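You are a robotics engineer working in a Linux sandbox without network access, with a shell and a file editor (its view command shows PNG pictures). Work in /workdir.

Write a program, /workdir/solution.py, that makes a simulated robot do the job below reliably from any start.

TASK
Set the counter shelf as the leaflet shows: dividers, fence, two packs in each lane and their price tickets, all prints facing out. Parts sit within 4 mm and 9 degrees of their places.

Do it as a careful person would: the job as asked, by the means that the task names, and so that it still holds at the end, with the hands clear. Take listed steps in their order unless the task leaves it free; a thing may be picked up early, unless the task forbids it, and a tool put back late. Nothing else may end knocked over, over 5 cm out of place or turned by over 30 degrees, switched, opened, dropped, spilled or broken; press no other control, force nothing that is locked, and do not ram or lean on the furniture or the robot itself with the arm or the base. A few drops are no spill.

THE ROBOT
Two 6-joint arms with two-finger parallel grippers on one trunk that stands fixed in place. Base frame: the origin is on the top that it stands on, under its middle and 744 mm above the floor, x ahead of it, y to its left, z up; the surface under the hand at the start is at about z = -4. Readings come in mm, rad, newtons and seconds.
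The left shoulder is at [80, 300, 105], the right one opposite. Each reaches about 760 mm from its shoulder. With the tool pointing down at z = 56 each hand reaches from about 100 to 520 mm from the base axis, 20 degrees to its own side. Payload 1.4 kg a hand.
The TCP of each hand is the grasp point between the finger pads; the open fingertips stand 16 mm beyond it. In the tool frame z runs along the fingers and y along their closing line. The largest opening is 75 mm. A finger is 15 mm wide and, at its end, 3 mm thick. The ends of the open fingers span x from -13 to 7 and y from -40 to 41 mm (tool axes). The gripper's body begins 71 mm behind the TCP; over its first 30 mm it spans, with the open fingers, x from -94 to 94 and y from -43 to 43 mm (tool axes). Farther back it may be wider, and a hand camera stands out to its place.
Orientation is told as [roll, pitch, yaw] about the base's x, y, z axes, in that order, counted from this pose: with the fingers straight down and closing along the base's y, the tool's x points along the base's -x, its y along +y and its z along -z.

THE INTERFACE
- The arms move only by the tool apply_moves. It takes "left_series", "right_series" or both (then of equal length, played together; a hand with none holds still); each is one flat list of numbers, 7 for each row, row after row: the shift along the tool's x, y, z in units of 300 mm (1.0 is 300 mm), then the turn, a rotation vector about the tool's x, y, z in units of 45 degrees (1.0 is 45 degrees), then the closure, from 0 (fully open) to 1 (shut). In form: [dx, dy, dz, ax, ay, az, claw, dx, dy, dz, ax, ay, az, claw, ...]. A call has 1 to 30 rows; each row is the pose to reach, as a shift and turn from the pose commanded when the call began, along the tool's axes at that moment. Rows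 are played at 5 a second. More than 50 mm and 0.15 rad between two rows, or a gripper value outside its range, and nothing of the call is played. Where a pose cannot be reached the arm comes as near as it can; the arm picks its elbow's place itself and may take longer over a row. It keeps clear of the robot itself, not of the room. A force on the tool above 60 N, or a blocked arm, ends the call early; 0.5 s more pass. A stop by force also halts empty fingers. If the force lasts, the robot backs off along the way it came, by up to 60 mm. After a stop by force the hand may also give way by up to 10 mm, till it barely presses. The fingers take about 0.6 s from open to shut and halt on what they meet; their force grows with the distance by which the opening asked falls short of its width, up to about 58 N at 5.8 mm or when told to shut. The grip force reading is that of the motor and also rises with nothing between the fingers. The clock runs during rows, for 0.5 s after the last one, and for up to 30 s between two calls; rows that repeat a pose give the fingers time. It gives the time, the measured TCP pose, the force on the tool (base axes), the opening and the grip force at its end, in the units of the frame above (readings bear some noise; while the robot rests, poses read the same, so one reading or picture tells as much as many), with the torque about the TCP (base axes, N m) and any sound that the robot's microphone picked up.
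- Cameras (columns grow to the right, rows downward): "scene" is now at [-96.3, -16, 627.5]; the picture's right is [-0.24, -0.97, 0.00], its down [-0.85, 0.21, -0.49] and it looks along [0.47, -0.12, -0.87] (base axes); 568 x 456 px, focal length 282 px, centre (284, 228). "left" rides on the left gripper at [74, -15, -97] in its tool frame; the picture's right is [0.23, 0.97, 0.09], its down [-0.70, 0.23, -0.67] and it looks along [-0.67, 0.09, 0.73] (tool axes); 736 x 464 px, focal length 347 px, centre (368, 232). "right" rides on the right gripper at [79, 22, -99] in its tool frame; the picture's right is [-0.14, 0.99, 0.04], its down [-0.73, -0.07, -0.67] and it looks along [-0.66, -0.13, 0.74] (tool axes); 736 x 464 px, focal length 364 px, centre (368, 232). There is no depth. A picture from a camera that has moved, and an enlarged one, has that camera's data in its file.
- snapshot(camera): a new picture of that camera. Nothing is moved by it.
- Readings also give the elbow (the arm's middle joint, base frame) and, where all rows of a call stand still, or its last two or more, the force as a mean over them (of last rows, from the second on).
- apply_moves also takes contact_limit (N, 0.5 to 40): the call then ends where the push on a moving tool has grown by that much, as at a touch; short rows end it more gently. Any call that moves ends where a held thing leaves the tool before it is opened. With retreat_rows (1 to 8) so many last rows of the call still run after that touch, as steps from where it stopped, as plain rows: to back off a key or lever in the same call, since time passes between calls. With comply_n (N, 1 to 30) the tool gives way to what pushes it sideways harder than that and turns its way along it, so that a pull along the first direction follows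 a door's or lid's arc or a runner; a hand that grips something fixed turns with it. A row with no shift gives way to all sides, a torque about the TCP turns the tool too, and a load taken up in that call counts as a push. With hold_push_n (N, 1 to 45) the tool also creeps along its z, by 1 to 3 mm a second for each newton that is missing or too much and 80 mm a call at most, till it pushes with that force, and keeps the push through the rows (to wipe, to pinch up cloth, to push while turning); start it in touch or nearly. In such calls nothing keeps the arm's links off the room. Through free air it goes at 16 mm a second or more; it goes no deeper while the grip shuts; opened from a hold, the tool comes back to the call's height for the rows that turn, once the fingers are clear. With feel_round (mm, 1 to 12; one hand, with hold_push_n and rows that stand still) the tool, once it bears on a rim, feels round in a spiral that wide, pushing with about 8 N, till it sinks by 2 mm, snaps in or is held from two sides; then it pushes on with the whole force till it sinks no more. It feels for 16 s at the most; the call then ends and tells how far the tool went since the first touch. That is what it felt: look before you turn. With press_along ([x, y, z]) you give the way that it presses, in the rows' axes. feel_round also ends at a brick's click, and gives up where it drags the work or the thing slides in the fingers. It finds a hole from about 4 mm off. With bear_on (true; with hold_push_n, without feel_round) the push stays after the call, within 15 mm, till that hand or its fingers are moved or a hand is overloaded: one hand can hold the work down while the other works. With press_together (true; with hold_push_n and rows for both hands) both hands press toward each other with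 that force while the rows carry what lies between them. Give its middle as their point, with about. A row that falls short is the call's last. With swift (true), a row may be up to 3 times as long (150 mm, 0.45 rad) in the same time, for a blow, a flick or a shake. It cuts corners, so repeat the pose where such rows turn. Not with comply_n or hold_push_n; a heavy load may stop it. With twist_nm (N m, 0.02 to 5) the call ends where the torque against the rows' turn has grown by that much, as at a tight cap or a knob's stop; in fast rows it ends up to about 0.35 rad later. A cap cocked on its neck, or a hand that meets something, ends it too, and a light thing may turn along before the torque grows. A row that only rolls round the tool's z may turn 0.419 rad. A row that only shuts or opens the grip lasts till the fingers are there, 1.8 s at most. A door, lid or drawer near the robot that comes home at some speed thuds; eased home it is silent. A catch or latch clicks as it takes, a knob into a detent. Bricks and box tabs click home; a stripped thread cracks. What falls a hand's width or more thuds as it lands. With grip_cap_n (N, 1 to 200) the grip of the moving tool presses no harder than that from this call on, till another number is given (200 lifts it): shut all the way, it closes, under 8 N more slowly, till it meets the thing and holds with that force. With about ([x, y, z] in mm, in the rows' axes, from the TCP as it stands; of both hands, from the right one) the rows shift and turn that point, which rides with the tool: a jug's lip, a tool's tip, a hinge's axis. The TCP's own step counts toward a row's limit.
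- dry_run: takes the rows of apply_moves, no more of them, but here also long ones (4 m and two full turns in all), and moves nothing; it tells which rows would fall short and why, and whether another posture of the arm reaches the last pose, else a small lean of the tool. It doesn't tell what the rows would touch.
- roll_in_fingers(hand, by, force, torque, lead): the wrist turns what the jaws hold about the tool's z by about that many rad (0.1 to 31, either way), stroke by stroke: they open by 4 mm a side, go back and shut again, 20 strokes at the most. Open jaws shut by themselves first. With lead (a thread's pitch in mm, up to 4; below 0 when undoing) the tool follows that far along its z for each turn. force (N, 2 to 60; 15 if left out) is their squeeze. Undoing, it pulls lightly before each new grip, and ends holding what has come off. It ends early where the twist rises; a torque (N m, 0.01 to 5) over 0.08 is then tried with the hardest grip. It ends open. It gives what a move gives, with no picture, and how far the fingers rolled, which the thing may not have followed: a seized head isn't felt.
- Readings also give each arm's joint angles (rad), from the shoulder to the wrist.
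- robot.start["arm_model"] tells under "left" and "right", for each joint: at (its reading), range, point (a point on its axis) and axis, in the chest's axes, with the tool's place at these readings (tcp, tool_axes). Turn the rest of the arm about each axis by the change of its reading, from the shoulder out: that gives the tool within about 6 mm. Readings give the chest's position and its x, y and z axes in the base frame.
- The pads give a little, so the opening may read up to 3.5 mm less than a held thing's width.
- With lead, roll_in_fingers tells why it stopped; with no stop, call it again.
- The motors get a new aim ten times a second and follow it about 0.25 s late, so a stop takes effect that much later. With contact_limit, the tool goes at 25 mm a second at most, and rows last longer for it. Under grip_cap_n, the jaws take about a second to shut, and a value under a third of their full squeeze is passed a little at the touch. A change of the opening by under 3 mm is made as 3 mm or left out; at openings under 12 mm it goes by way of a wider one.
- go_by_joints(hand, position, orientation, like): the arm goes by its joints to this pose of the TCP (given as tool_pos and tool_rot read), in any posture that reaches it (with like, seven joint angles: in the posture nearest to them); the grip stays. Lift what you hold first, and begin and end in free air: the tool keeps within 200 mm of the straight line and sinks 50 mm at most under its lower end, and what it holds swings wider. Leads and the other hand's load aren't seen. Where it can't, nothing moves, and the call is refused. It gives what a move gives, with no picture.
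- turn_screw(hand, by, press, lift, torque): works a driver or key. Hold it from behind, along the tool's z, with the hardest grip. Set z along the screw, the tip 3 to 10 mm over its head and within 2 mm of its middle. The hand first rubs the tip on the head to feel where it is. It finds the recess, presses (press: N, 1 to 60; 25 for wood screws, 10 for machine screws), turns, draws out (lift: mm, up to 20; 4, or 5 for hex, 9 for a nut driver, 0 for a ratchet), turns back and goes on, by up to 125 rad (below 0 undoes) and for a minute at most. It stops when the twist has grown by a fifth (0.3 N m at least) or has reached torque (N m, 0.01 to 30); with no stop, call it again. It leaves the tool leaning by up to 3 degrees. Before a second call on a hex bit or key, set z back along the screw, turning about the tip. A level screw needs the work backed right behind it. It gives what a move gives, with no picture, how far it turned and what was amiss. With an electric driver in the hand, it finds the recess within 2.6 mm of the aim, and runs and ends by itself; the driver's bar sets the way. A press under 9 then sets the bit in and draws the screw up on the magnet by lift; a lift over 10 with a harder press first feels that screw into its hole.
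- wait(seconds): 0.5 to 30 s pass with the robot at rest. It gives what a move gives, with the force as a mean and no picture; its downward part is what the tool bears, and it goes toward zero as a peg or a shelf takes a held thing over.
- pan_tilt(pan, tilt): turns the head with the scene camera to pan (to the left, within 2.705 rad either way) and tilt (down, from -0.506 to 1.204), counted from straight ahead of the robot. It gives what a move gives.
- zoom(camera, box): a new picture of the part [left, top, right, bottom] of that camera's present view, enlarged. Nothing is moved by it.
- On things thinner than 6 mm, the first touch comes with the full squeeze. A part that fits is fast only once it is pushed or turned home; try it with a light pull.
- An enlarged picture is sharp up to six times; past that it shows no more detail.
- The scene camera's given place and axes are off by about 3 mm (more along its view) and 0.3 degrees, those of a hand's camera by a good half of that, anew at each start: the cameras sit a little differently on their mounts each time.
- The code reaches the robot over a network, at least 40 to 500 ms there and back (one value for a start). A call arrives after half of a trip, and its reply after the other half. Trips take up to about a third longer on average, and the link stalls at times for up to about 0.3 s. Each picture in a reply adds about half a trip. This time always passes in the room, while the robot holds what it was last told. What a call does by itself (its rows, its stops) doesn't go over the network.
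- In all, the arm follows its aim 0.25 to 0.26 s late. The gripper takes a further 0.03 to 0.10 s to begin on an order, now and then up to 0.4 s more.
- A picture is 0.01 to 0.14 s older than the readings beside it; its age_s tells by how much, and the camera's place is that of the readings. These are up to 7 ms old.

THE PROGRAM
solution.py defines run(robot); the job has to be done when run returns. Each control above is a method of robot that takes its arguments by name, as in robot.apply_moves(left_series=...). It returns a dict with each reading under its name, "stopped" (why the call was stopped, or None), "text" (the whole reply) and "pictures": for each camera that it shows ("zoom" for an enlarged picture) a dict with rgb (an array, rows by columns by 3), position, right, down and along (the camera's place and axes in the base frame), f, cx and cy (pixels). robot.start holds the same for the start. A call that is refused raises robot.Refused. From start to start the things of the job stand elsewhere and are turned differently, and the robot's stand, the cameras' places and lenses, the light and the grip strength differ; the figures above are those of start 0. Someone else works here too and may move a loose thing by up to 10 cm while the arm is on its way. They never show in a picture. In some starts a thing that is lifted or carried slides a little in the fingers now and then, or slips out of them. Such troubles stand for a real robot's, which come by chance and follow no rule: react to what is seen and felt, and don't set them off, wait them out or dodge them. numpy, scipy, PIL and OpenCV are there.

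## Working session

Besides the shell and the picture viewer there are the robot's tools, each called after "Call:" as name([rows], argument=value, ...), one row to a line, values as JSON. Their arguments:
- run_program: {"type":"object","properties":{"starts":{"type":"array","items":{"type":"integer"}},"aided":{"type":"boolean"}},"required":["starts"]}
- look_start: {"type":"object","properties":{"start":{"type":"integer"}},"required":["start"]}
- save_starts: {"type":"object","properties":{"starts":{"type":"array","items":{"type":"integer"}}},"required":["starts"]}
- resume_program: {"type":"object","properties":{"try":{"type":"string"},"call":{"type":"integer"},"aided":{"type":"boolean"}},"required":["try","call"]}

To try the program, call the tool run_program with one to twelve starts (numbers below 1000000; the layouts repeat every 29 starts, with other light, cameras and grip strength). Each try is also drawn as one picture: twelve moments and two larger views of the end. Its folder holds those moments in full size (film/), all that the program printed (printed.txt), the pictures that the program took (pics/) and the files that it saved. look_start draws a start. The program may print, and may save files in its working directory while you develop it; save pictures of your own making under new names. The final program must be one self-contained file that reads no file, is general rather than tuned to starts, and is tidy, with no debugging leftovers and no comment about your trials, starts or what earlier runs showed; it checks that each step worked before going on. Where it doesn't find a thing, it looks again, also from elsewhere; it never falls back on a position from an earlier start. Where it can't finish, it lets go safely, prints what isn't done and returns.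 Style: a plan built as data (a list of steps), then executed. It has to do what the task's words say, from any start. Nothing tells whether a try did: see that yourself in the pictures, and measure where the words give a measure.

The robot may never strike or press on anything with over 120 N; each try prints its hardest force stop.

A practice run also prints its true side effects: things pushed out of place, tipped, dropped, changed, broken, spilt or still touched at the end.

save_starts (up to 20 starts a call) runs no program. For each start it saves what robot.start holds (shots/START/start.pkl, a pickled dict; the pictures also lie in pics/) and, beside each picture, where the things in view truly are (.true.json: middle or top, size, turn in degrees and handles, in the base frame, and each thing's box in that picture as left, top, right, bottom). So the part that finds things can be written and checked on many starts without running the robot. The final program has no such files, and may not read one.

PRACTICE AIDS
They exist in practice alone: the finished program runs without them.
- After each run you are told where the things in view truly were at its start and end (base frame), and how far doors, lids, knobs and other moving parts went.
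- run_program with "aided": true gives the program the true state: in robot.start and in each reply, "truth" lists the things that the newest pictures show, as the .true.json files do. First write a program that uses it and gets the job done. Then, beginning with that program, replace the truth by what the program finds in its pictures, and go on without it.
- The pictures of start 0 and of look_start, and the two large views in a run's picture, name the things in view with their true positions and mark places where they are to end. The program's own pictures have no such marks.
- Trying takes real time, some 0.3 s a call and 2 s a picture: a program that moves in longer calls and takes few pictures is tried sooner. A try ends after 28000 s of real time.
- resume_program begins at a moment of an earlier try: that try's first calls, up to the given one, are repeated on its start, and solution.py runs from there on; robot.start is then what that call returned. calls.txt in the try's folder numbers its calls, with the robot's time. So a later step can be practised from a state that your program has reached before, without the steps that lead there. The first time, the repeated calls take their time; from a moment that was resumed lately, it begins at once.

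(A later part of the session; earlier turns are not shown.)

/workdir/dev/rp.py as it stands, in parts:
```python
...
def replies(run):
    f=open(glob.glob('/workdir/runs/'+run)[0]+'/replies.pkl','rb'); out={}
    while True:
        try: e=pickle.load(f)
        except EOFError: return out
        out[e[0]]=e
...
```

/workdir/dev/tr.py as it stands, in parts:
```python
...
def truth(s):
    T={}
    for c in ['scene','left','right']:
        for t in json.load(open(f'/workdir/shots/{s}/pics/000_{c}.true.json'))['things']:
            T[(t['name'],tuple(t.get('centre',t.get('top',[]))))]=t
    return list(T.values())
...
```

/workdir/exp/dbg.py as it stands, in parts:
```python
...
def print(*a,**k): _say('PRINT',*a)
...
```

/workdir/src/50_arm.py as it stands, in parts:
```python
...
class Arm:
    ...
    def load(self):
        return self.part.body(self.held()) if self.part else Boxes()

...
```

```bash
cd /workdir && cat src/60_plan.py src/70_rig.py
```

```text
# ---------------------------------------------------------------------------
# Choosing grips and routes
# ---------------------------------------------------------------------------

PARKED = np.array([0, -0.6, 1.5, -0.2, 0, 0])
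STRETCHED = np.array([0, 0.2, 0.8, -0.2, 0, 0])
READY = np.array([0, -0.45, 1.5, 1.2, 0, 0])
CARRYING = np.array([0, -0.12, 1.35, 1.45, 0, 0])
FINGERTIP = np.array([0.0, 0.0, 15.0])
# How deep the fingertips go down a part's faces, and how far off its middle.
GRIP_DEPTHS = {"pack": (22, 16), "divider": (20, 15), "fence": (16,), "ticket": (15, 12)}
GRIP_OFFSETS = {"pack": (0, 9, 22), "divider": (0, 14, 28), "fence": (15, 34), "ticket": (0, 10)}
GRIP_TILTS = np.radians((0, 10, 20, 28, 35, 41, 46, 52))
# How much wider than the part the open fingers stand, at the least and at the most.
LEAST_PLAY, MOST_PLAY = 7.0, 18.0
# How high over its seat a part is clear of what guides it there.
ENTRY_HEIGHT = {"pack": 53.0, "divider": 35.0, "fence": 21.0, "ticket": 16.0}
# With the hand this clear of the robot's own body, there is no need to ask the robot.
SURELY_ALLOWED = 26.0


@dataclass(eq=False)
class Grip:
    tool: np.ndarray  # the tool's pose in the part's frame
    width: float
    cost: float

    def strain(self, part, rest):
        """How awkward the grip is when the part rests so on the table; infinite if the hand comes too low."""
        height = np.abs(rest[2]) @ part.half
        tool = pose(UP * height, rest) @ self.tool
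        if (tool[2, 2] > -0.55 or apply(tool, FINGERTIP)[2] < 2 * height - 34
                or gripper_body(self.width).placed(tool).corners()[..., 2].min() < 3):
            return math.inf
        return 6 * (1 + tool[2, 2]) ** 2


def grips_on(part, rest):
    """The grips from above on a part that rests so."""
    half, out = np.abs(rest) @ part.half, []
    for closing, flip, tilt, offset, depth in itertools.product(
            np.flatnonzero(half[:2] < (32 if part.kind == "pack" else 3)), (-1, 1), {*GRIP_TILTS, *-GRIP_TILTS},
            {side * offset for offset in GRIP_OFFSETS[part.kind] for side in (-1, 1)}, GRIP_DEPTHS[part.kind]):
        y, along = flip * np.eye(3)[closing], np.eye(3)[1 - closing]
        z = along * math.sin(tilt) - UP * math.cos(tilt)
        tip = along * (offset + 7 * math.sin(tilt)) + UP * (half[2] - depth)
        tool = pose(rotation=rest.T) @ pose(tip - FINGERTIP[2] * z, np.column_stack([np.cross(y, z), y, z]))
        cost = 1.5 * tilt ** 2 + abs(offset) / 30 + (GRIP_DEPTHS[part.kind][0] - depth) / 8
        cost += sum(gap(tool, failed.tool)[1] < 0.3 for failed in part.failed_grips)
        if abs(offset) < half[1 - closing] - 8 and part.body(inverse(tool)).clearance(PALM, 4)[0] > 3:
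            out.append(Grip(tool, 2 * half[closing], cost))
    return out


class Site:
    """A pose in which a part rests, with the shifts to its entry and to where it hovers clear of its neighbours."""

    def __init__(self, world, part, at, slant=0.0):
        self.at, self.seat = at, world.seat_of(at)
        self.slant = pose(rotation=rot_x(slant))  # how the hand leans across the part as it takes it
        self.slotted = self.seat is not None and part.kind != "pack"
        self.upper = at[:3, :3] @ rest_of(at)[2]  # the way that its uppermost face looks
        self.level = max(part.body(at).corners()[0] @ self.upper)
        self.foot = np.array([*at[:2, 3], part.body(at).corners()[..., 2].min()])
        self.entry = UP * (17.0 if self.seat is None else ENTRY_HEIGHT[part.kind]) * part.scale
        ways = np.array([(aside * math.cos(turn), aside * math.sin(turn), up) for up in (8, 22, 40)
                         for aside in (0, 12, 24) for turn in np.arange(8) * math.pi / 4 + yaw_of(at)])
        others = bodies(world.known, [part]) + world.clutter + POLE.grown(8) + joined(map(stand_body, HANDS))
        start, half, end = (part.body([shifted(at, self.entry + share * way) for way in ways]).clearance(others, 18)
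                            for share in (0, 0.5, 1))
        merit = end + 3 * np.minimum(half - start, 0) - 0.12 * ways[:, 2] - 0.25 * np.hypot(*ways[:, :2].T)
        self.hover = self.entry + ways[merit.argmax()]

    def way_out(self, grip, beyond=20.0):
        """The shift that takes the fingertips so far beyond the part."""
        return self.upper * (self.level + beyond - apply(self.at @ grip.tool, FINGERTIP) @ self.upper)

    def postures(self, arm, grip, margin=0.05, lean=0.0):
        """The postures at rest, with the fingers clear of the part, at the entry and hovering; or None."""
        tool, out = self.at @ grip.tool @ self.slant, []
        for shift, pivot in ((0 * UP, self.foot), (self.way_out(grip), apply(tool, FINGERTIP)),
                             (self.entry, self.foot), (self.hover, self.foot)):
            out.append(arm.reach_leaning(shifted(tool, shift), pivot + shift, lean + shift[2] / 260, margin))
            if out[-1] is None:
                return None
        return np.array(out)


class Room:
    """The room that one arm has among the things, the walls and the rest of the robot."""

    def __init__(self, world, arm, but=()):
        self.arm, other = arm, HANDS[arm.hand == "left"]
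        self.things = bodies(world.known, but)
        self.fixed = self.things + world.clutter + world.walls + boxes([(-150, 1000), (-1500, 1500), (-60, TABLE)])
        self.pillars = (POLE + joined(map(pillar_body, HANDS))).placed(pose(arm.errors[8:11]))
        self.robot = POLE.grown(13) + stand_body(other) + arm_body(other, PARKED)

    def gaps(self, postures, opening, load=Boxes()):
        """For each posture, by how much the load, the fingers, the hand, the links and the robot itself are clear."""
        arm, count = self.arm, len(postures)
        gripper, fingers = gripper_body(opening, arm.mount[:3, 3]), 2 * len(FINGER)
        near = (gripper + load).placed([arm.tool(q) for q in postures])
        near = near.clearance(self.fixed + self.pillars, 60).reshape(count, -1)
        links = arm_body(arm.hand, [q + arm.bend(q, arm.errors) for q in postures]).placed(pose(arm.errors[8:11]))
        links = links.clearance(self.fixed + self.robot, 70).reshape(count, -1)
        own = []
        for q, row in zip(postures, near):
            joints, _, tool = chain(arm.hand, q)
            rest = stand_body(arm.hand) + arm_body(arm.hand, q)[:4] + self.robot
            spaces = (gripper + load).placed(tool).clearance(rest, 40)
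            body, camera, held = np.split(spaces, [len(gripper) - 2, len(gripper)])
            row[len(gripper):] = np.minimum(row[len(gripper):], held + 5)
            own.append(min(body.min() + 6, camera.min() + 16, (joints[4] - arm.base) @ rot_z(q[0])[:, 0] - 30))
        return np.column_stack([near[:, len(gripper):].min(axis=1, initial=60), near[:, :fingers].min(axis=1),
                                near[:, fingers:len(gripper)].min(axis=1) - 3, links[:, 2:].min(axis=1) - 15, own])

    def site_cost(self, part, grip, site):
        """How awkward it is to have the part at this site in this grip; infinite if it can't be done."""
        postures = site.postures(self.arm, grip)
        if postures is None:
            return math.inf
        gaps = self.gaps(postures, grip.width + LEAST_PLAY, part.body(inverse(grip.tool)))
        gaps[:3, 0] = 60
        least = gaps.min(axis=0)
        if least.min() < 0 or not all(self.arm.is_allowed(self.arm, q) for q in postures[gaps[:, 4] < SURELY_ALLOWED]):
            return math.inf
        outline, eye = part.shape.rows[::12, :3] * part.scale, (grip.tool @ self.arm.mount)[:3, 3]
        hidden = np.mean([self.things.hide(apply(site.at, eye) + shift, apply(site.at, outline) + shift).any(axis=1)
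                          for shift in (0 * UP, site.entry)])
        to_limits = np.minimum(postures[0] - Q_LOW, Q_HIGH - postures[0])
        tight = np.concatenate([1 - least / (10, 5, 14, 40, 42), 1 - to_limits / 0.25]).clip(0)
        stretch = (np.linalg.norm(site.at[:2, 3] - self.arm.base[:2]) - 330) / 250
        straight = max(0.0, 0.9 - postures[0, 2]) / 0.3
        return float(2 * tight @ tight + 3 * hidden ** 2 + stretch ** 2 + (1 + 2 * site.slotted) * straight ** 2)

    def exits(self, q):
        """The posture itself, and postures in which the tool has risen from there."""
        tool = self.arm.tool(q)
        shifts = [tool[:3, :3] @ aside * (1, 1, 0) + UP * up for up in (45, 110)
                  for aside in ((0, 0, 0), (40, 0, 0), (-40, 0, 0), (0, 40, 0), (0, -40, 0))]
        risen = [self.arm.reach_leaning(shifted(tool, shift), tool[:3, 3] + shift, 0.6) for shift in shifts]
        swung = [q - by * np.array(joints) for by in (0.25, 0.5) for joints in ((0, 1, 0, 0, 0, 0), (0, 0, 1.4, 0, 0, 0))]
        return [q, *(each for each in risen + swung if each is not None and np.all(each > Q_LOW + 0.05))]

    def route(self, start, goal, opening, load=Boxes(), margin=24.0):
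        """Postures that lead from start to goal clear of everything, or None. Near its ends the way may be narrow."""
        margins = (margin,) * 4 + (SURELY_ALLOWED + 6,)
        ends = self.gaps([start, goal], opening, load)

        @cache
        def clear(a, b, share):
            path = np.linspace(a, b, 2 + int(way_length([a, b]) / 25))
            for some in (path[first::4] for first in (2, 0, 1, 3) if first < len(path)):
                wanted = np.minimum(*(gaps + 0.06 * (np.abs(some - end) @ LEVERS)[:, None]
                                      for gaps, end in zip(ends, (start, goal)))).clip(max=margins)
                if np.any(self.gaps(some, opening, load) < wanted - (1 - share) * np.maximum(wanted, 6)):
                    return False
            return True

        ways = []
        for a, b in itertools.product(self.exits(start), self.exits(goal)):
            ways += [[start, a, *(np.r_[end[0], via[1:5], end[5]] for via in vias for end in (a, b)), b, goal]
                     for vias in ((), (CARRYING,), (READY,), (PARKED,))]
        for share, way in itertools.product((0.85, 0.45), sorted(ways, key=way_length)):
            legs = [(tuple(a), tuple(b)) for a, b in zip(way, way[1:])]
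            if all(clear(*leg, share) for leg in (legs[0], legs[-1], *legs[1:-1])):
                return way
        return None


@dataclass(eq=False)
class Move:
    """A part to be taken in a grip at one site and left at another. A part that is held has no source."""
    arm: Arm
    part: Thing
    grip: Grip
    source: Site
    target: Site
    cost: float

    def present_hold(self, world):
        return [(0.0, Room(world, self.arm), Grip(inverse(self.arm.held()), self.grip.width, 0.0), None)]

    def has_routes(self, world):
        arm, grip = self.arm, self.grip
        take, put = (site.postures(arm, grip) if site else [arm.q] * 4 for site in (self.source, self.target))
        return (Room(world, arm, [self.part]).route(take[3], put[3], grip.width, self.part.body(inverse(grip.tool)))
                and Room(world, arm).route(arm.q, take[1], grip.width + LEAST_PLAY))


def best_of_each_sort(options, part, rest):
    """Of (cost, room, grip, site), the best for each arm, site and rough turn of the tool, if the part is to rest so."""
    sorts = {}
    weighed = [(option[0] + option[2].strain(part, rest), option) for option in options if option[0] < math.inf]
    for weight, option in sorted(weighed, key=lambda each: each[0]):
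        _, room, grip, site = option
        if weight < math.inf:
            sorts.setdefault((room, site, *np.sign(grip.tool[:3, 1:3].round(2)).ravel()), option)
    return list(sorts.values())


def relay_moves(world, part, takes, puts, rest=UPRIGHT, shunned=Boxes()):
    """Moves to a free spot of the table, where the part rests so that it can be taken in a grip of `puts`."""
    takes, puts, guesses = best_of_each_sort(takes, part, rest), best_of_each_sort(puts, part, rest), []

    def rough(option, at):
        cost, room, grip, _ = option
        q = room.arm.reach(at @ grip.tool, 0.2)
        stretch = np.linalg.norm(at[:2, 3] - room.arm.base[:2]) - 330
        return math.inf if q is None else cost + grip.cost + (stretch / 250) ** 2 + 0.1 * q[5] ** 2

    for at, space in world.free_poses(part, rest, shunned) if takes and puts else ():
        pair = [min(((rough(option, at), option) for option in options), key=lambda each: each[0])
                for options in (takes, puts)]
        guesses.append((pair[0][0] + pair[1][0] + 12 / space, at, pair[0][1], pair[1][1]))
    moves = []
    for guess, at, take, put in sorted(guesses, key=lambda each: each[0])[:60]:
        if guess < math.inf and len(moves) < 8:
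            site = Site(world, part, at)
            cost = guess + sum(room.site_cost(part, grip, site) for _, room, grip, _ in (take, put))
            if cost < math.inf:
                moves.append(Move(take[1].arm, part, take[2], take[3], site, cost + (1.5 if part.kind == "pack" else 5)))
    return moves


def first_of(moves):
    return next(filter(None, moves), None)


def best_move(world, moves):
    moves = sorted(moves, key=lambda each: each.cost)[:6]
    return first_of(move for move in moves if move.cost < math.inf and move.has_routes(world))


def ways_to_hold(world, arms, part, site):
    """Each grip of each arm on the part at this site, as (cost, room, grip, site)."""
    return [(room.site_cost(part, grip, site), room, grip, site)
            for room in [Room(world, arm, [part]) for arm in arms] for grip in grips_on(part, rest_of(site.at))]


def ways_to_take(world, arms, part):
    """The ways to hold a part where it is. If all are cramped, the hand may also slant a little."""
    ways = ways_to_hold(world, arms, part, Site(world, part, part.at))
    for slant in (-0.06, 0.06) if min(way[0] for way in ways) > 2.5 else ():
        ways += [(cost + 0.3, *rest) for cost, *rest in ways_to_hold(world, arms, part, Site(world, part, part.at, slant))]
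    return ways


def choose_move(world, arms, parts, seat, begun=None):
    """The best move that brings one of these parts to its seat in the shelf, or to a spot on the way there.

    With a move that is begun, the part stays in its grip.
    """
    moves, options = [], []
    for part in parts:
        targets = [Site(world, part, world.shelf.at @ seat @ turn) for turn in part.likenesses]
        takes = begun.present_hold(world) if begun else ways_to_take(world, arms, part)
        moves += [Move(room.arm, part, grip, source, target, cost + grip.cost + room.site_cost(part, grip, target))
                  for cost, room, grip, source in takes if cost < math.inf for target in targets]
        options.append((part, takes, targets))
    direct = best_move(world, moves)
    if direct and (begun or direct.cost < 3.5):
        return direct
    relay = best_move(world, [move for part, takes, targets in options for move in relay_moves(
        world, part, takes, [put for target in targets for put in ways_to_hold(world, arms, part, target)])])
    return min(filter(None, (direct, relay)), key=lambda each: each.cost, default=None)


def choose_rolling_move(world, arms, part):
    """A move that stands a fallen part up, or else leaves it where it can be given a quarter turn; or None."""
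    if rest_of(part.at) is UPRIGHT:
        return None
    takes, rooms = ways_to_take(world, arms, part), [Room(world, arm, [part]) for arm in arms]

    def moves(rest, onward):
        puts = [(grip.cost + grip.strain(part, onward), room, grip, None) for grip in grips_on(part, rest) for room in rooms]
        return relay_moves(world, part, takes, puts, rest)

    return first_of(best_move(world, [move for rest in rests for move in moves(rest, onward)])
                    for rests, onward in (([UPRIGHT], UPRIGHT), (LYING, UPRIGHT), ([UPSIDE_DOWN], LYING[0])))


def choose_clearing_move(world, arms, part):
    """A move that takes a pack away from beside the part, or None."""
    packs = [each for each in world.loose if each.kind == "pack" and each is not part and gap(each.at, part.at)[0] < 150]
    for pack in sorted(packs, key=lambda each: gap(each.at, part.at)[0]):
        takes = ways_to_take(world, arms, pack)
        move = best_move(world, relay_moves(world, pack, takes, takes, shunned=boxes([(-130, 130)] * 3).placed(part.at)))
        if move:
            return move
    return None


def choose_way_aside(world, part, takes):
    """The best move that leaves a part on the table, upright if it can be."""
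    return first_of(best_move(world, relay_moves(world, part, takes, takes, rest)) for rest in RESTS)


def choose_next_move(world, arms, parts, seat):
    """A move toward having one of these parts at the seat. Whatever is amiss there is dealt with first."""
    place = parts[0].body(world.shelf.at @ seat)
    for other in world.parts:
        if other.seat is not None and other.body().clearance(place, 1)[0] < -3:
            if other not in parts:
                return choose_way_aside(world, other, ways_to_take(world, arms, other))
            parts = [other]
    groups = [group for group in ([part for part in parts if part.seat is not None], parts) if group]
    return (first_of(choose_move(world, arms, group, seat) for group in groups)
            or first_of(choose(world, arms, part) for choose in (choose_rolling_move, choose_clearing_move) for part in parts))


# ---------------------------------------------------------------------------
# Driving the robot
# ---------------------------------------------------------------------------

# How far friction lets each joint trail its aim. Shaking the aim by this much brings the joint onto it.
FRICTION = np.array([4, 18, -14, 11, 12, 10]) / 1000
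# How far each joint gives under a torque, in rad for each N mm.
COMPLIANCE = 1e-3 / np.array([80, 80, 80, 25, 25, 25])
EMPTY_LIFT = 0.3


class Setback(Exception):
    """Something went otherwise than planned; the job takes stock and tries again."""


class Rig:
    """The robot's controls, in terms of postures and views."""

    def __init__(self, robot):
        self.robot, self.pictures = robot, robot.start["pictures"]
        mounts = [inverse(forward(hand, self.posture_in(robot.start, hand))) @ camera_pose(self.pictures[hand])
                  for hand in HANDS]
        self.arms = [Arm(hand, mount, self.is_allowed) for hand, mount in zip(HANDS, mounts)]
        self.read(robot.start)
        self.aim = {arm: arm.q for arm in self.arms}
        self.trim = {arm: UP * EMPTY_LIFT for arm in self.arms}  # a shift in x and y, and a lift in N
        self.closure = dict.fromkeys(self.arms, 0.0)
        self.adrift = set(self.arms)  # the arms whose aims are only roughly known

    @staticmethod
    def posture_in(reply, hand):
        j, side = reply[f"{hand}_joint angles"], 1 if hand == "left" else -1
        return np.array([-side * j[0], j[1], j[3], j[4], side * (j[5] - math.pi / 2), side * j[6]])

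    def read(self, reply):
        for arm in self.arms:
            arm.arrive(self.posture_in(reply, arm.hand))
            arm.opening, arm.grip_force = reply[f"{arm.hand}_gripper_width"], reply[f"{arm.hand}_grasp_force"]
        return reply

    def wake(self, arm):
        """Raise an arm from where it starts, and park it."""
        self.pin(arm, arm.q - (0, 0.12, 0, 0, 0, 0))
        q = self.aim[arm]
        self.travel(arm, [q, np.array([q[0], q[1] - 0.4, 1.25, 1.3, 0, q[5]]), PARKED])

    def pin(self, arm, q):
        """Go by the joints to a posture close by, so that the arm's aim is known exactly."""
        tool = forward(arm.hand, q)
        position, angles = tool[:3, 3], Rotation.from_matrix(tool[:3, :3] @ TOOL_DOWN).as_euler("xyz")
        with suppress(self.robot.Refused):
            self.read(self.robot.go_by_joints(hand=arm.hand, position=position.tolist(), orientation=angles.tolist()))
            self.aim[arm] = q
            self.adrift.discard(arm)

    def series(self, arm, postures):
        rows, undo = [], inverse(forward(arm.hand, self.aim[arm]))
        for q in postures:
            step = undo @ forward(arm.hand, q)
            rows += [*step[:3, 3] / 300, *vector_of(step[:3, :3]) * 4 / math.pi, self.closure[arm]]
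        return {f"{arm.hand}_series": list(map(float, rows))}

    def is_allowed(self, arm, q):
        corners = self.aim[arm], READY, np.r_[q[0], 0.25, 1.6, 1.1, q[4:]], q
        way = [each for a, b in zip(corners, corners[1:]) for each in np.linspace(a, b, 4)[1:]]
        way += [q - FRICTION / 2, q + FRICTION / 2]
        with suppress(self.robot.Refused):
            return "short" not in self.robot.dry_run(**self.series(arm, way))["text"]
        return False

    def play(self, arm, postures, **options):
        for first in range(0, len(postures), 30):
            some = postures[first:first + 30]
            try:
                reply = self.read(self.robot.apply_moves(**self.series(arm, some), **options))
            except self.robot.Refused as refusal:
                raise Setback(f"a move was refused: {refusal}") from refusal
            ends_short = f" {len(some)} (row" in reply["text"] or way_length([arm.q, some[-1]]) > 15
            trouble = reply["stopped"] or ("out of reach" in reply["text"] and ends_short and "it fell short")
            self.aim[arm] = some[-1]
            if trouble:
                self.aim, self.adrift = {each: each.q for each in self.arms}, set(self.arms)
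                raise Setback(f"the {arm.hand} arm: {trouble}")

    def trimmed(self, arm, q):
        """The aim that brings the arm to this posture in spite of its sag."""
        rates, (x, y, lift) = jacobian(arm.hand, q), self.trim[arm]
        shift = np.linalg.lstsq(rates, [x, y, 0, 0, 0, 0], rcond=None)[0].clip(-0.04, 0.04)
        return (q + shift + COMPLIANCE * rates[2] * lift).clip(Q_LOW, Q_HIGH)

    def follow(self, arm, postures):
        self.play(arm, [self.trimmed(arm, q) for q in postures])

    def travel(self, arm, corners):
        if arm in self.adrift:
            self.pin(arm, self.trimmed(arm, arm.q))
        corners = [self.aim[arm], *corners[1:]]
        self.follow(arm, [q for a, b in zip(corners, corners[1:]) for q in steps_between(arm.hand, a, b)])

    def glide(self, arm, postures):
        """Go slowly through these postures, shaking off the joints' friction. Returns how far off the last it rests."""
        strengths = np.r_[np.ones(len(postures)), np.linspace(1.5, 0.45, 8), 0]
        shakes = np.outer(strengths * (-1.0) ** np.arange(len(strengths)), FRICTION)
        self.follow(arm, [*postures, *[postures[-1]] * 9] + shakes)
        return (arm.tool() - arm.tool(postures[-1]))[:3, 3]

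    def settle(self, arm, postures):
        """Glide through free air, and learn from how far off the arm came to rest."""
        off = self.glide(arm, postures)
        if np.any(np.abs(off) > (8, 8, 18)):
            raise Setback(f"something holds the {arm.hand} arm back")
        steady = 0.8 * off - 0.5 * off.clip((-1, -1, -2), (1, 1, 2))
        give = COMPLIANCE @ jacobian(arm.hand, arm.q)[2] ** 2
        self.trim[arm] = (self.trim[arm] - steady / (1, 1, give)).clip((-5, -5, -1), (5, 5, 4))

    def bear(self, arm, weight):
        self.trim[arm][2] = EMPTY_LIFT + weight

    def unload(self, arm):
        arm.hold(None)
        self.bear(arm, 0)

    def open_to(self, arm, opening, force):
        self.closure[arm] = 1 - min(opening / FULL_OPENING, 1.0)
        self.play(arm, [self.aim[arm]] * 3, grip_cap_n=force)

    def body(self):
        """The robot as it stands now."""
        return POLE + joined(stand_body(arm.hand) + arm_body(arm.hand, arm.q + arm.bend(arm.q, arm.errors)).grown(5)
                             + gripper_body(arm.opening, arm.mount[:3, 3]).placed(arm.tool()).grown(2)
                             for arm in self.arms)

    def hand_view(self, arm):
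        picture = self.robot.snapshot(camera=arm.hand)["pictures"][arm.hand]
        fingers = fingers_body(arm.opening).placed(arm.tool()).grown(1.5)
        return View(picture, arm.camera(), fingers + POLE + joined(
            stand_body(each.hand) + arm_body(each.hand, each.q)[:3] for each in self.arms))

    def zoom(self, corner, share):
        size = np.array(self.pictures["scene"]["rgb"].shape[1::-1])
        box = np.r_[corner * size, (corner + share) * size]
        return self.robot.zoom(camera="scene", box=box.tolist())["pictures"]["zoom"]

    def close_view(self, body):
        """The scene camera's view, enlarged round these boxes."""
        whole = View(self.pictures["scene"])
        places = whole.pixels(body.corners().reshape(-1, 3)) / whole.size
        share = np.clip(np.ptp(places, axis=0).max(), 1 / 6, 1)
        corner = ((places.min(axis=0) + places.max(axis=0) - share) / 2).clip(0, 1 - share)
        return View(self.zoom(corner, share), blockers=self.body())

    def overview(self):
        return View(self.robot.snapshot(camera="scene")["pictures"]["scene"], blockers=self.body())

    def sharp_overview(self):
        """The scene camera's whole view, pieced together from enlarged pictures."""
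        tiles = [[self.zoom(np.array([column, row]) / 4, 0.25) for column in range(4)] for row in range(4)]
        pieced = {**tiles[0][0], "rgb": np.vstack([np.hstack([tile["rgb"] for tile in row]) for row in tiles])}
        return View(pieced, blockers=self.body())
```

```bash
cd /workdir && cat dev/give.py; cat dev/grips.py; cat dev/sum.py; cat exp/dbg.py
```

```text
import glob,re,collections,sys
import numpy as np
R=[]
for run in sorted(sum((glob.glob('/workdir/runs/'+a) for a in sys.argv[1:]),[])):
    L=open(run+'/log.txt').read().splitlines(); col=None; est=0
    for l in L:
        w=l.split()
        if len(w)>4 and w[2]=='open': est=max(est,float(w[3])-18)
    o=e=None; rel=False
    for l in L:
        w=l.split()
        if len(w)>4 and w[2]=='MOVE': col=w[3] if w[4]=='pack' and "'shelf'" in l else None; o=e=None; rel=False
        m=re.search(r'ERR \[(.*?)\]',l)
        if col and len(w)>4:
            if w[2]=='open' and float(w[3])==0: o=float(w[4])
            elif w[2]=='hold' and m: e=list(map(float,m[1].split()))
            elif w[2]=='open' and o and e: rel=True
            elif rel and w[2]=='refit' and m:
                s=re.search(r'\[([^\[]*?)\] ERR',l); rel=False
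                if o>43: R.append((est-o,*e,*map(float,m[1].split()),float(re.search(r' s(\d\.\d+)/',l)[1])))
R=np.array(R)
for a,b in zip([-2,0,.5,1,1.5,2.5],[0,.5,1,1.5,2.5,9]):
    s=R[(R[:,0]>=a)&(R[:,0]<b)]
    if len(s): print(a,b,len(s),'held mean',s[:,1:4].mean(0).round(1),'sd',s[:,1:4].std(0).round(1),'| after',s[:,4:7].mean(0).round(1),s[:,4:7].std(0).round(1),'support',s[:,7].mean().round(2))
import glob,re,sys,json,pickle
import numpy as np
for run in sorted(sum((glob.glob('/workdir/runs/'+a) for a in sys.argv[1:]),[])):
    t=json.loads(open(run+'/truth.txt').readline().split(' ',1)[1]); t=t['things'] if isinstance(t,dict) else t
    size=[x['size'] for x in t if x['name'] in('tape pack','crayon box','chalk box','glue stick pack')][0]
    R={}
    f=open(run+'/replies.pkl','rb')
    while True:
        try: c,n,k,r,p=pickle.load(f)
        except EOFError: break
        if n=='apply_moves':
            h='left' if 'left_series' in k else 'right'; R[c]=(r[h+'_gripper_width'],r[h+'_grasp_force'],'crack' in r['text'].split('heard')[-1] and 'heard' in r['text'],k[h+'_series'][-1],h[0])
    out=[]; col='?'
    for l in open(run+'/log.txt'):
        w=l.split()
        if len(w)>3 and w[2]=='MOVE': col=w[3][0] if w[4]=='pack' else None; 
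        if '  open 0 ' in l and col and float(w[4])>20:
            c=int(w[1][1:]); o=float(w[4]); W=size[0] if o>42 else size[1]
            held=[]
            for k in sorted(R):
                if k>=c:
                    if R[k][3]<1 or R[k][0]<20: break
                    held.append(R[k])
            out.append(f"{col}{'W' if o>42 else 'n'}{R[c][4]} {W-o:.1f}/{float(w[5]):.0f}>{W-min(x[0] for x in held):.1f}/{np.mean([x[1] for x in held]):.0f}"+'!'*any(x[2] for x in held))
    print(run[14:],size[:2],' '.join(out))
import sys,glob,re,json,numpy as np
for d in sorted(glob.glob('/workdir/runs/'+sys.argv[1]),key=lambda d:(d.split('_')[-2],int(d.split('start')[-1]))):
    L=open(d+'/log.txt').read().splitlines(); o=[]
    J=[np.array([float(v) for v in re.search(r'array\(\[(.*?)\]',l).group(1).split(',')]) for l in L if 'JUDGE' in l and 'array' in l]
    print(d.split('/')[-1],'steps',sum('STEP' in l and 'True' in l for l in L),'relays',sum("'relay'" in l for l in L),'worst',round(max(map(np.linalg.norm,J),default=0),1))
    last=None
    for l in L:
        if re.search('PRINT|STOPPED|SOUND|STEP.*False|Error|EVENT',l):
            t=re.sub(r'^ *\d+ ','',l).replace('PRINT ','').replace('Setback: ','')[:130]; m=t.split(' ',1)[-1]
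            if m==last: o[-1]+=' +'
            else: o.append(t)
            last=m
    if o: print('   '+' | '.join(o[:int(sys.argv[2]) if len(sys.argv)>2 else 14]))


# ---- debug layer (not in the final file)
import pickle, traceback, time
np.set_printoptions(precision=1, suppress=True, linewidth=220)
class D: w=None; t=0; n=0; truth=[]; fit=None; calls=0; last=None; limit=99; real=0; most=1500; steps=0
def _wrap(cls,name,after):
    f=getattr(cls,name)
    def g(self,*a,**k):
        try: r=f(self,*a,**k)
        except Setback: after(self,'FAIL',*a,**k); raise
        after(self,r,*a,**k); return r
    setattr(cls,name,g)
def _p6(T): return np.r_[T[:3,3],np.degrees(vector_of(T[:3,:3]))]
def _say(*a):
    with open('log.txt','a') as f: _print(f'{D.t:6.0f} c{D.calls}',*a,file=f)
_print=print
def print(*a,**k): _say('PRINT',*a)
_KIND={'shelf divider':'divider','front fence':'fence','tape pack':'red pack','crayon box':'yellow pack','chalk box':'blue pack','glue stick pack':'orange pack'}
class _Spy:
    def __init__(s,r): s._r=r; s.start=r.start; s.Refused=r.Refused
    def __getattr__(s,n):
        f=getattr(s._r,n)
        def g(*a,**k):
            D.calls+=1; D.real+=n!='dry_run'
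            if D.real==D.most: raise _Stop
            r=f(*a,**k)
            with open('replies.pkl','ab') as o: pickle.dump((D.calls,n,k,{a:b for a,b in r.items() if a not in('pictures','truth')},{c:{a:b for a,b in p.items() if a!='rgb'} for c,p in r.get('pictures',{}).items()}),o)
            if r.get('truth'):
                D.truth=r['truth']
                with open('truth.txt','a') as o: _print(D.calls,__import__('json').dumps(r['truth']),file=o)
            if r.get('stopped'): _say('STOPPED',r['stopped'])
            for line in r.get('text','').splitlines():
                if any(w in line.lower() for w in ('sound','thud','click','heard')): _say('SOUND',line[:200])
            return r
        return g
def _judge(robot):
    seen=[]
    w=D.w.world; rig=D.w.rig
    if not w.lanes: return
    for part in ([(85,120),(-70,-55),(20,50)],[(85,120),(-190,-60),(20,50)],[(-160,160),(-80,80),(0,130)]):
        rig.close_view(boxes(part).placed(w.shelf.at,w.shelf.scale)); t=D.truth
        for x in (t['things'] if isinstance(t,dict) else t):
            if not any(x['name']==y['name'] and np.allclose(x.get('centre',0),y.get('centre',0),atol=2) for y in seen): seen.append(x)
    sh=[x for x in seen if x['name']=='counter shelf']
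    if not sh: return
    sh=sh[0]; k=sh['size'][0]/285.6; S=pose((*sh['centre'][:2],sh['foot_top_z'][0]),rot_z(math.radians(sh['yaw']))); out=[]; good=0
    for st in build_plan(w.lanes):
        name=(st.colour+' ' if st.colour else '')+st.kind; best=None
        for x in seen:
            if _KIND.get(x['name'],x['name'].replace(' price',''))==name:
                d=apply(inverse(S),x['centre'])-np.array([st.x*k,st.y*k,15*k+x['size'][2]/2]); a=(x['yaw']-sh['yaw']+180)%360-180
                if st.kind in('divider','fence'): a=(a+90)%180-90
                if best is None or np.linalg.norm(d)<np.linalg.norm(best[0]): best=(d,a,x['tilt'])
        ok=best is not None and np.linalg.norm(best[0])<3.6 and abs(best[1])<8 and best[2]<8; good+=ok
        _say('JUDGE',name,best,ok)
        if not ok and len(out)<2: out.append(f'{name} {best and (best[0].round(1).tolist(),*best[1:])}')
    _print('judge',good,out[:5])
def _shot(fit,tag):
    D.n+=1
    for k,v in enumerate(fit.views):
        im=v.rgb.copy(); P,W,B,_=fit.edges(v)
        if len(P):
            _,o,c=v.edge_offsets(P,W,B,2); g=c*np.exp(-(o/1.2)**2)>.4
            for u,ok in zip(v.pixels(P),g): cv2.circle(im,tuple(map(int,u*16)),12,(0,255,0) if ok else (255,0,255),-1,cv2.LINE_AA,4)
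        cv2.imwrite(f'f{D.n:03d}{tag}{k}.jpg',im[:,:,::-1],[1,80])
    return f'#{D.n} s{fit.support:.2f}/{fit.seen}'
def _set(s,r,*a,**k): D.fit=s
_wrap(Fit,'refine',_set); _wrap(Fit,'search',_set)
def _read(s,r,*a): D.t=r['time']; D.last=r
_wrap(Rig,'read',_read)
def _init(s,r,*a): D.w=s
_wrap(Worker,'__init__',_init)
def _err(part,at):
    """estimate minus truth, in the shelf's axes"""
    t=D.truth; t=t['things'] if isinstance(t,dict) else t; w=D.w.world
    for x in t:
        if x['name']=='counter shelf' and 'centre' in x: D.sh=x
    c=[x for x in t if 'centre' in x and _KIND.get(x['name'],x['name'].replace(' price',''))==str(part)]
    if not c or at is None or not hasattr(D,'sh'): return ''
    k=D.sh['size'][0]/285.6; S=pose((*D.sh['centre'][:2],D.sh['centre'][2]-64*k),rot_z(math.radians(D.sh['yaw'])))
    mine=(inverse(w.shelf.at)@at)[:3,3]*k/w.shelf.scale
    d,x=min(((mine-apply(inverse(S),x['centre']),x) for x in c),key=lambda e:np.linalg.norm(e[0]))
    return f"ERR {d} t{x['tilt']}"
_ch=lambda:D.fit.change[:6]*[1,1,1,57,57,57]
_wrap(Arm,'locate',lambda s,r,v,sc,noise:_say('  locate' if noise>1 else '  shelf',s.hand[0],r,_shot(D.fit,'loc') if not r or s.sightings<6 or noise<1 else f's{D.fit.support:.2f}/{D.fit.seen}',_ch()))
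_wrap(Arm,'watch_part',lambda s,r,*a:_say('  part',r,s.errors[SLIDE]*[1,1,1,57,57,57]))
_wrap(Scout,'watch_shelf',lambda s,r,*a:(r=='FAIL' or D.fit.support<.65 or np.abs(D.fit.change[:2]).max()>.6) and _say('  watch',_shot(D.fit,'w'),D.fit.change[[0,1,5]]*[1,1,57]))
_wrap(Scout,'refit',lambda s,r,p,*a,**k:_say('  refit',p,r,_shot(D.fit,'re'),_ch(),f'front {p.front:.1f}'+f' top {p.top:.1f}'*int(p.top<99),p.seat is not None and _p6(p.seat),_err(p,p.at)))
def _hold(s,r,*a,**k):
    m=s.move; T=m.arm.tool()@m.arm.held()
    _say('  hold',m.part.kind,_p6(m.arm.held()@m.grip.tool),'foot',_p6(inverse(m.target.at@pose(-UP*m.part.half[2]))@T@pose(-UP*m.part.half[2])),_err(m.part,T),'F',D.last[m.arm.hand+'_force'])
_wrap(Worker,'check_hold',_hold)
_wrap(Rig,'glide',lambda s,r,arm,P:_say('  glide',len(P),'off',(arm.tool(arm.q)-arm.tool(P[-1]))[:3,3],'trim',s.trim[arm]))
_wrap(Rig,'open_to',lambda s,r,arm,o,*a:_say('  open',round(o,1),arm.opening,D.last[arm.hand+'_grasp_force']))
_wrap(Scout,'survey',lambda s,r,*a:_say('survey missing',[str(p) for p in s.world.missing]))
_wrap(Scout,'search',lambda s,r,*a:_say('search missing',[str(p) for p in s.world.missing]))
_wrap(Scout,'hunt',lambda s,r,p:_say('HUNT',p,p.at is not None and (p.at[:3,3].round(),p.at[2,:3].round(2).tolist()),f'top {p.top:.1f} front {p.front:.1f}',_err(p,p.at)))
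_any=find_anyhow
def find_anyhow(views,p,*a):
    m,at=_any(views,p,*a); _say('  anyhow',p,len(views),round(m,2),at is not None and at[:3,3].round(),_err(p,at)); return m,at
_choose=choose_next_move
def choose_next_move(world,arms,parts,*a,**k):
    m=_choose(world,arms,parts,*a,**k); D.n+=1
    pickle.dump(_plain((world,arms,parts,a)),open(f'state{D.n:03d}.pkl','wb')) if m is None else 0
    _say('MOVE',parts[0],m and (m.arm.hand,'shelf' if m.target.seat is not None else 'relay' if m.target.at[2,2]>.9 else 'roll',round(float(m.cost),1),m.source and m.source.at[:2,3].round().tolist(),m.target.at[:2,3].round().tolist(),'z',m.grip.tool[:3,2].round(2).tolist(),'y',m.grip.tool[:3,1].round().tolist()))
    return m
def _plain(o):
    if isinstance(o,(World,Arm,Thing,Boxes,Shape,Grip,Move,Site)): return {'__c':type(o).__name__,'__id':id(o),**{k:_plain(v) for k,v in vars(o).items() if k!='is_allowed'}}
    if isinstance(o,(list,tuple)): return [_plain(v) for v in o]
    return o
_carry=work_at
class _Stop(BaseException): pass
def work_at(worker,step,*a):
    if step.is_done(worker.world): return True
    if D.steps>=D.limit: raise _Stop
    D.steps+=1; r=_carry(worker,step,*a); _say('STEP',step.kind,step.colour,step.is_done(worker.world)); return r
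_run=run
def run(robot):
    spy=_Spy(robot); pickle.dump(robot.start,open('start.pkl','wb'))
    try: _run(spy)
    except _Stop: pass
    except Exception: traceback.print_exc(file=__import__('sys').stdout,limit=-3); _say(traceback.format_exc())
    for a in D.w.rig.arms: _say(a.hand,a.errors[:20]*np.repeat([1000,1,1000,1,1000],[8,3,3,3,3]))
    _print('cpu',round(time.process_time()),'calls',D.calls)
    if D.truth:
        _judge(robot); robot.pan_tilt(pan=2.6,tilt=-.5)
```

```bash
cd /workdir && python dev/grips.py '041_*' '037_*' | cut -c1-260; python dev/give.py '037_*' '035_*' '033_*'; sed -n 95,125p src/50_arm.py
```

```text
037_start31 [49.0, 36.0] rWr 1.3/14>1.3/13 bWr 0.2/18>0.2/18 oWr 1.1/11>1.1/11 yWr 0.9/14>0.9/15 rWl 1.1/12>1.1/12 rWr 1.1/12>1.1/12 bnl 0.5/16>0.5/16 bWr 0.2/18>0.4/18 onr 1.2/14>1.2/14 oWr 1.1/13>1.1/13 yWl 0.7/11>0.7/10 yWr 0.9/12>14.8/9 yWr 0.9/14>0.9/14
037_start32 [54.0, 40.0] rWl 1.6/9>1.6/9 bWr 0.0/15>0.0/16 oWr 1.4/10>1.4/9 yWr 1.2/13>1.2/13 oWr 2.3/10>2.3/10 oWr 2.3/10>2.3/10 oWr 2.1/10>2.1/10 oWr 2.1/10>2.1/10 oWr 2.7/9>2.7/9 oWr 3.3/10>3.3/11 rnr 4.7/10>4.7/9! rWr 4.0/9>5.5/9! bnr 0.7/15>0.7/16 bWr 0.0
037_start38 [52.0, 38.0] rWl 0.6/10>0.6/9 bWl -0.1/15>-0.1/16 oWl 0.6/10>0.6/10 yWr 0.2/14>0.2/14 rWr 0.9/12>0.9/12 bWl -0.1/16>-0.1/16 oWr 0.6/12>0.6/11 yWl 0.2/14>0.2/14
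037_start39 [50.0, 36.0] rWl 1.0/12>1.0/12 bWl 0.4/16>0.4/16 onr 0.4/13>0.4/13 oWr 1.0/13>1.0/13 yWr 0.7/15>0.7/15 rWl 1.0/13>1.0/13 bWr 0.4/15>0.4/15 oWl 1.0/13>1.0/13 oWr 1.0/14>1.0/14 yWr 0.7/14>0.7/14
037_start45 [48.0, 35.0] rWl 0.6/14>0.6/13 bWl 0.0/14>0.0/14 oWr 0.5/12>0.5/12 yWr 0.5/14>0.5/14 yWl 0.5/14>0.5/15 rWr 0.5/11>0.5/11 bWr 0.0/14>0.0/14 bWl -0.1/14>-0.1/14 oWl 0.5/13>0.5/12 oWr 0.5/13>0.5/12 yWl 0.2/12>0.2/12
037_start49 [52.0, 38.0] rWr 2.9/8>2.9/9 bWr 0.5/12>0.5/13 oWr 1.7/8>1.7/9 yWl 1.3/13>1.3/13 rWl 2.9/9>2.9/9 bWr 0.5/14>0.5/13 oWr 2.9/10>2.9/9 yWr 0.9/8>0.9/9 yWl 1.3/14>1.3/14
037_start50 [51.0, 37.0] rnr 0.8/12>0.8/12 rWr 1.4/11>1.4/11 bWr 0.6/14>0.6/15 oWr 1.2/10>1.2/10 yWr 1.0/13>15.4/10 ynr 0.4/13>0.4/13 yWr 1.0/14>1.0/14 rWl 1.4/11>1.4/11 rWr 1.2/11>1.2/10 bWl 0.6/15>0.6/15 oWl 1.2/11>1.2/11 oWr 1.4/12>1.4/12 ynr 0.4/14>0.4/14 
037_start51 [50.0, 36.0] rnl 0.8/10>0.8/10 rWl 1.7/10>1.7/10 bWl 0.6/14>0.6/15 onl 0.6/10>0.8/10 oWl 1.9/12>1.9/12 yWl 1.2/12>1.2/12 oWl 1.7/12>1.7/12 oWl 1.6/10>1.6/10 rnl 0.8/10>0.8/10 rWl 1.7/10>1.7/10 bWr 0.6/16>0.6/16 bWl 0.6/16>0.6/16 oWl 1.6/8>1.6/9 yWr
037_start52 [52.0, 38.0] rWr 3.0/9>3.0/9 bnr 0.0/18>0.0/17 bWr -0.1/16>-0.1/16 oWr 4.9/10>4.9/9! yWr 1.1/12>1.1/12 oWr 5.6/9>5.6/9 rWr 3.4/10>3.4/9 rWl 4.1/10>4.1/10 oWr 6.0/10>6.0/10 oWr 6.8/10>6.8/10 oWr 6.4/9>6.4/9 rWl 4.5/9>4.5/9! bnr 0.0/13>0.0/14 bWr -0.
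037_start54 [54.0, 39.0] rWr 1.0/9>1.0/9 bWl 0.4/16>0.4/17 bWr 0.4/17>0.4/17 onr 0.5/13>0.6/13 oWr 1.2/12>1.2/12 yWl 0.8/13>0.8/13 rnr 0.6/13>0.6/13 rWl 1.4/12>1.4/11 bnr -0.1/14>-0.1/15 bWr 0.4/16>0.4/17 onr 0.6/12>0.6/12 oWr 1.2/12>1.2/12 yWl 0.8/12>0.8/13 y
037_start55 [55.0, 40.0] rWl 1.1/14>1.1/14 bWr 0.4/17>0.4/17 onr 0.5/13>0.5/14 oWr 1.1/14>1.1/13 yWl 0.8/12>0.8/12 rWr 1.1/13>1.1/13 bWl 0.4/18>0.4/17 oWr 1.1/14>1.1/14 yWr 0.8/15>0.8/15
037_start56 [55.0, 40.0] rWl 1.7/13>1.7/13 bWl 0.2/17>0.2/17 oWr 1.4/12>1.4/12 yWl 1.0/15>1.0/15 rWl 1.4/9>1.4/9 bWl 0.2/15>0.2/15 oWr 1.4/11>1.4/11 ynr 0.8/14>0.8/14 yWr 1.0/14>1.0/14
041_start32 [54.0, 40.0] 
041_start49 [52.0, 38.0] 
041_start52 [52.0, 38.0] 
041_start61 [54.0, 40.0] 
041_start78 [52.0, 38.0] 
041_start81 [52.0, 38.0] 
-2 0 28 held mean [ 0.  -0.1 -0.2] sd [0.5 1.  0.8] | after [ 0.  -0.  -0.2] [0.4 0.6 0.2] support 0.84
0 0.5 38 held mean [ 0.   0.3 -0.5] sd [0.4 1.2 1.8] | after [ 0.1  0.  -0.2] [0.5 0.5 0.2] support 0.83
0.5 1 24 held mean [ 0.1  1.7 -0.7] sd [0.6 6.6 0.7] | after [0.3 1.3 0.1] [0.8 5.6 1.8] support 0.82
1 1.5 17 held mean [ 0.2  1.7 -0.7] sd [0.6 1.6 0.6] | after [ 0.3  0.9 -0.3] [0.5 1.8 0.3] support 0.76
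1.5 2.5 5 held mean [-0.1  2.6 -1.8] sd [1.1 2.1 2.3] | after [-0.3  2.2 -0.2] [1.1 2.4 0.1] support 0.61
2.5 9 9 held mean [ 0.8  1.9 -1. ] sd [0.6 1.3 0.9] | after [ 0.6  0.5 -0.2] [1.1 1.  0.1] support 0.61
        return np.trace(rates @ self.covariance @ rates.T)

    def learn(self, view, shape, scale, seems, noise, blockers):
        """Learn from a shape whose pose in the view is seems(errors). Returns the fit."""
        tcp = self.tool()[:3, 3]
        rates = self.rates(seems, tcp)
        gain = self.covariance @ rates.T
        spread = rates @ gain + np.diag(np.repeat([noise, noise / 350], 3) ** 2)
        loose = np.vstack([np.linalg.cholesky(spread), np.zeros(6)])
        fit = Fit([view], shape, seems(self.errors), scale, loose, tcp, blockers)
        if fit.search(5000 if self.sightings < 4 else 800).verdict:
            information = fit.information[:6, :6]
            self.errors = self.errors + gain @ np.linalg.solve(spread, fit.change[:6])
            learnt = gain @ information @ np.linalg.solve(np.eye(6) + spread @ information, gain.T)
            self.covariance = self.covariance - (learnt + learnt.T) / 2
        return fit

    def locate(self, view, scenery, noise):
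        """Learn from how the hand's view shows scenery whose places are known this well. Returns the verdict."""
        fit = self.learn(view, scenery, 1.0, lambda errors: view.at @ inverse(self.camera(None, errors)), noise,
                         self.load().placed(self.tool()).grown(2.5))
        view.move_to(self.camera())
        verdict = fit.verdict if fit.seen > 150 else None
        self.sightings += bool(verdict)
        return verdict

    def watch_part(self, hand_view, scene_view, blockers):
        """Learn from how the views show the held part, which now and then slides far. Returns their verdicts."""
        def in_scene(errors):
            return self.tool(None, errors) @ self.held(errors)
```

```bash
cd /workdir && python - <<'E'
import json,pickle
for run in ('037_start49','037_start51','037_start52','037_start56','041_start52','041_start32'):
    R={}
    f=open(f'runs/{run}/replies.pkl','rb')
    while True:
        try: c,n,k,r,p=pickle.load(f)
        except EOFError: break
        if n=='apply_moves': R[c]=(r['left_gripper_width'],r['right_gripper_width'])
    last=None; out=[]
    for l in open(f'runs/{run}/truth.txt'):
        c,t=l.split(' ',1); t=json.loads(t); t=t['things'] if isinstance(t,dict) else t
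        s=sorted({(x['name'][:2],*x['size'][:2]) for x in t if x['name'] in('tape pack','glue stick pack') and 'size' in x})
        cc=max([k for k in R if k<=int(c)],default=None)
        if len({a[0] for a in s})==2 and s!=last: out.append(f"{c}:{[a for a in s]} {R.get(cc)}"); last=s
    print(run); print('\n'.join(out[:12]))
E
```

```text
037_start49
1:[('gl', 52.0, 38.0), ('ta', 52.0, 38.0)] None
037_start51
1:[('gl', 50.0, 36.0), ('ta', 50.0, 36.0)] None
037_start52
1:[('gl', 52.0, 38.0), ('ta', 52.0, 38.0)] None
037_start56
1:[('gl', 55.0, 40.0), ('ta', 55.0, 40.0)] None
041_start52
1:[('gl', 52.0, 38.0), ('ta', 52.0, 38.0)] None
041_start32
1:[('gl', 54.0, 40.0), ('ta', 54.0, 40.0)] None
```

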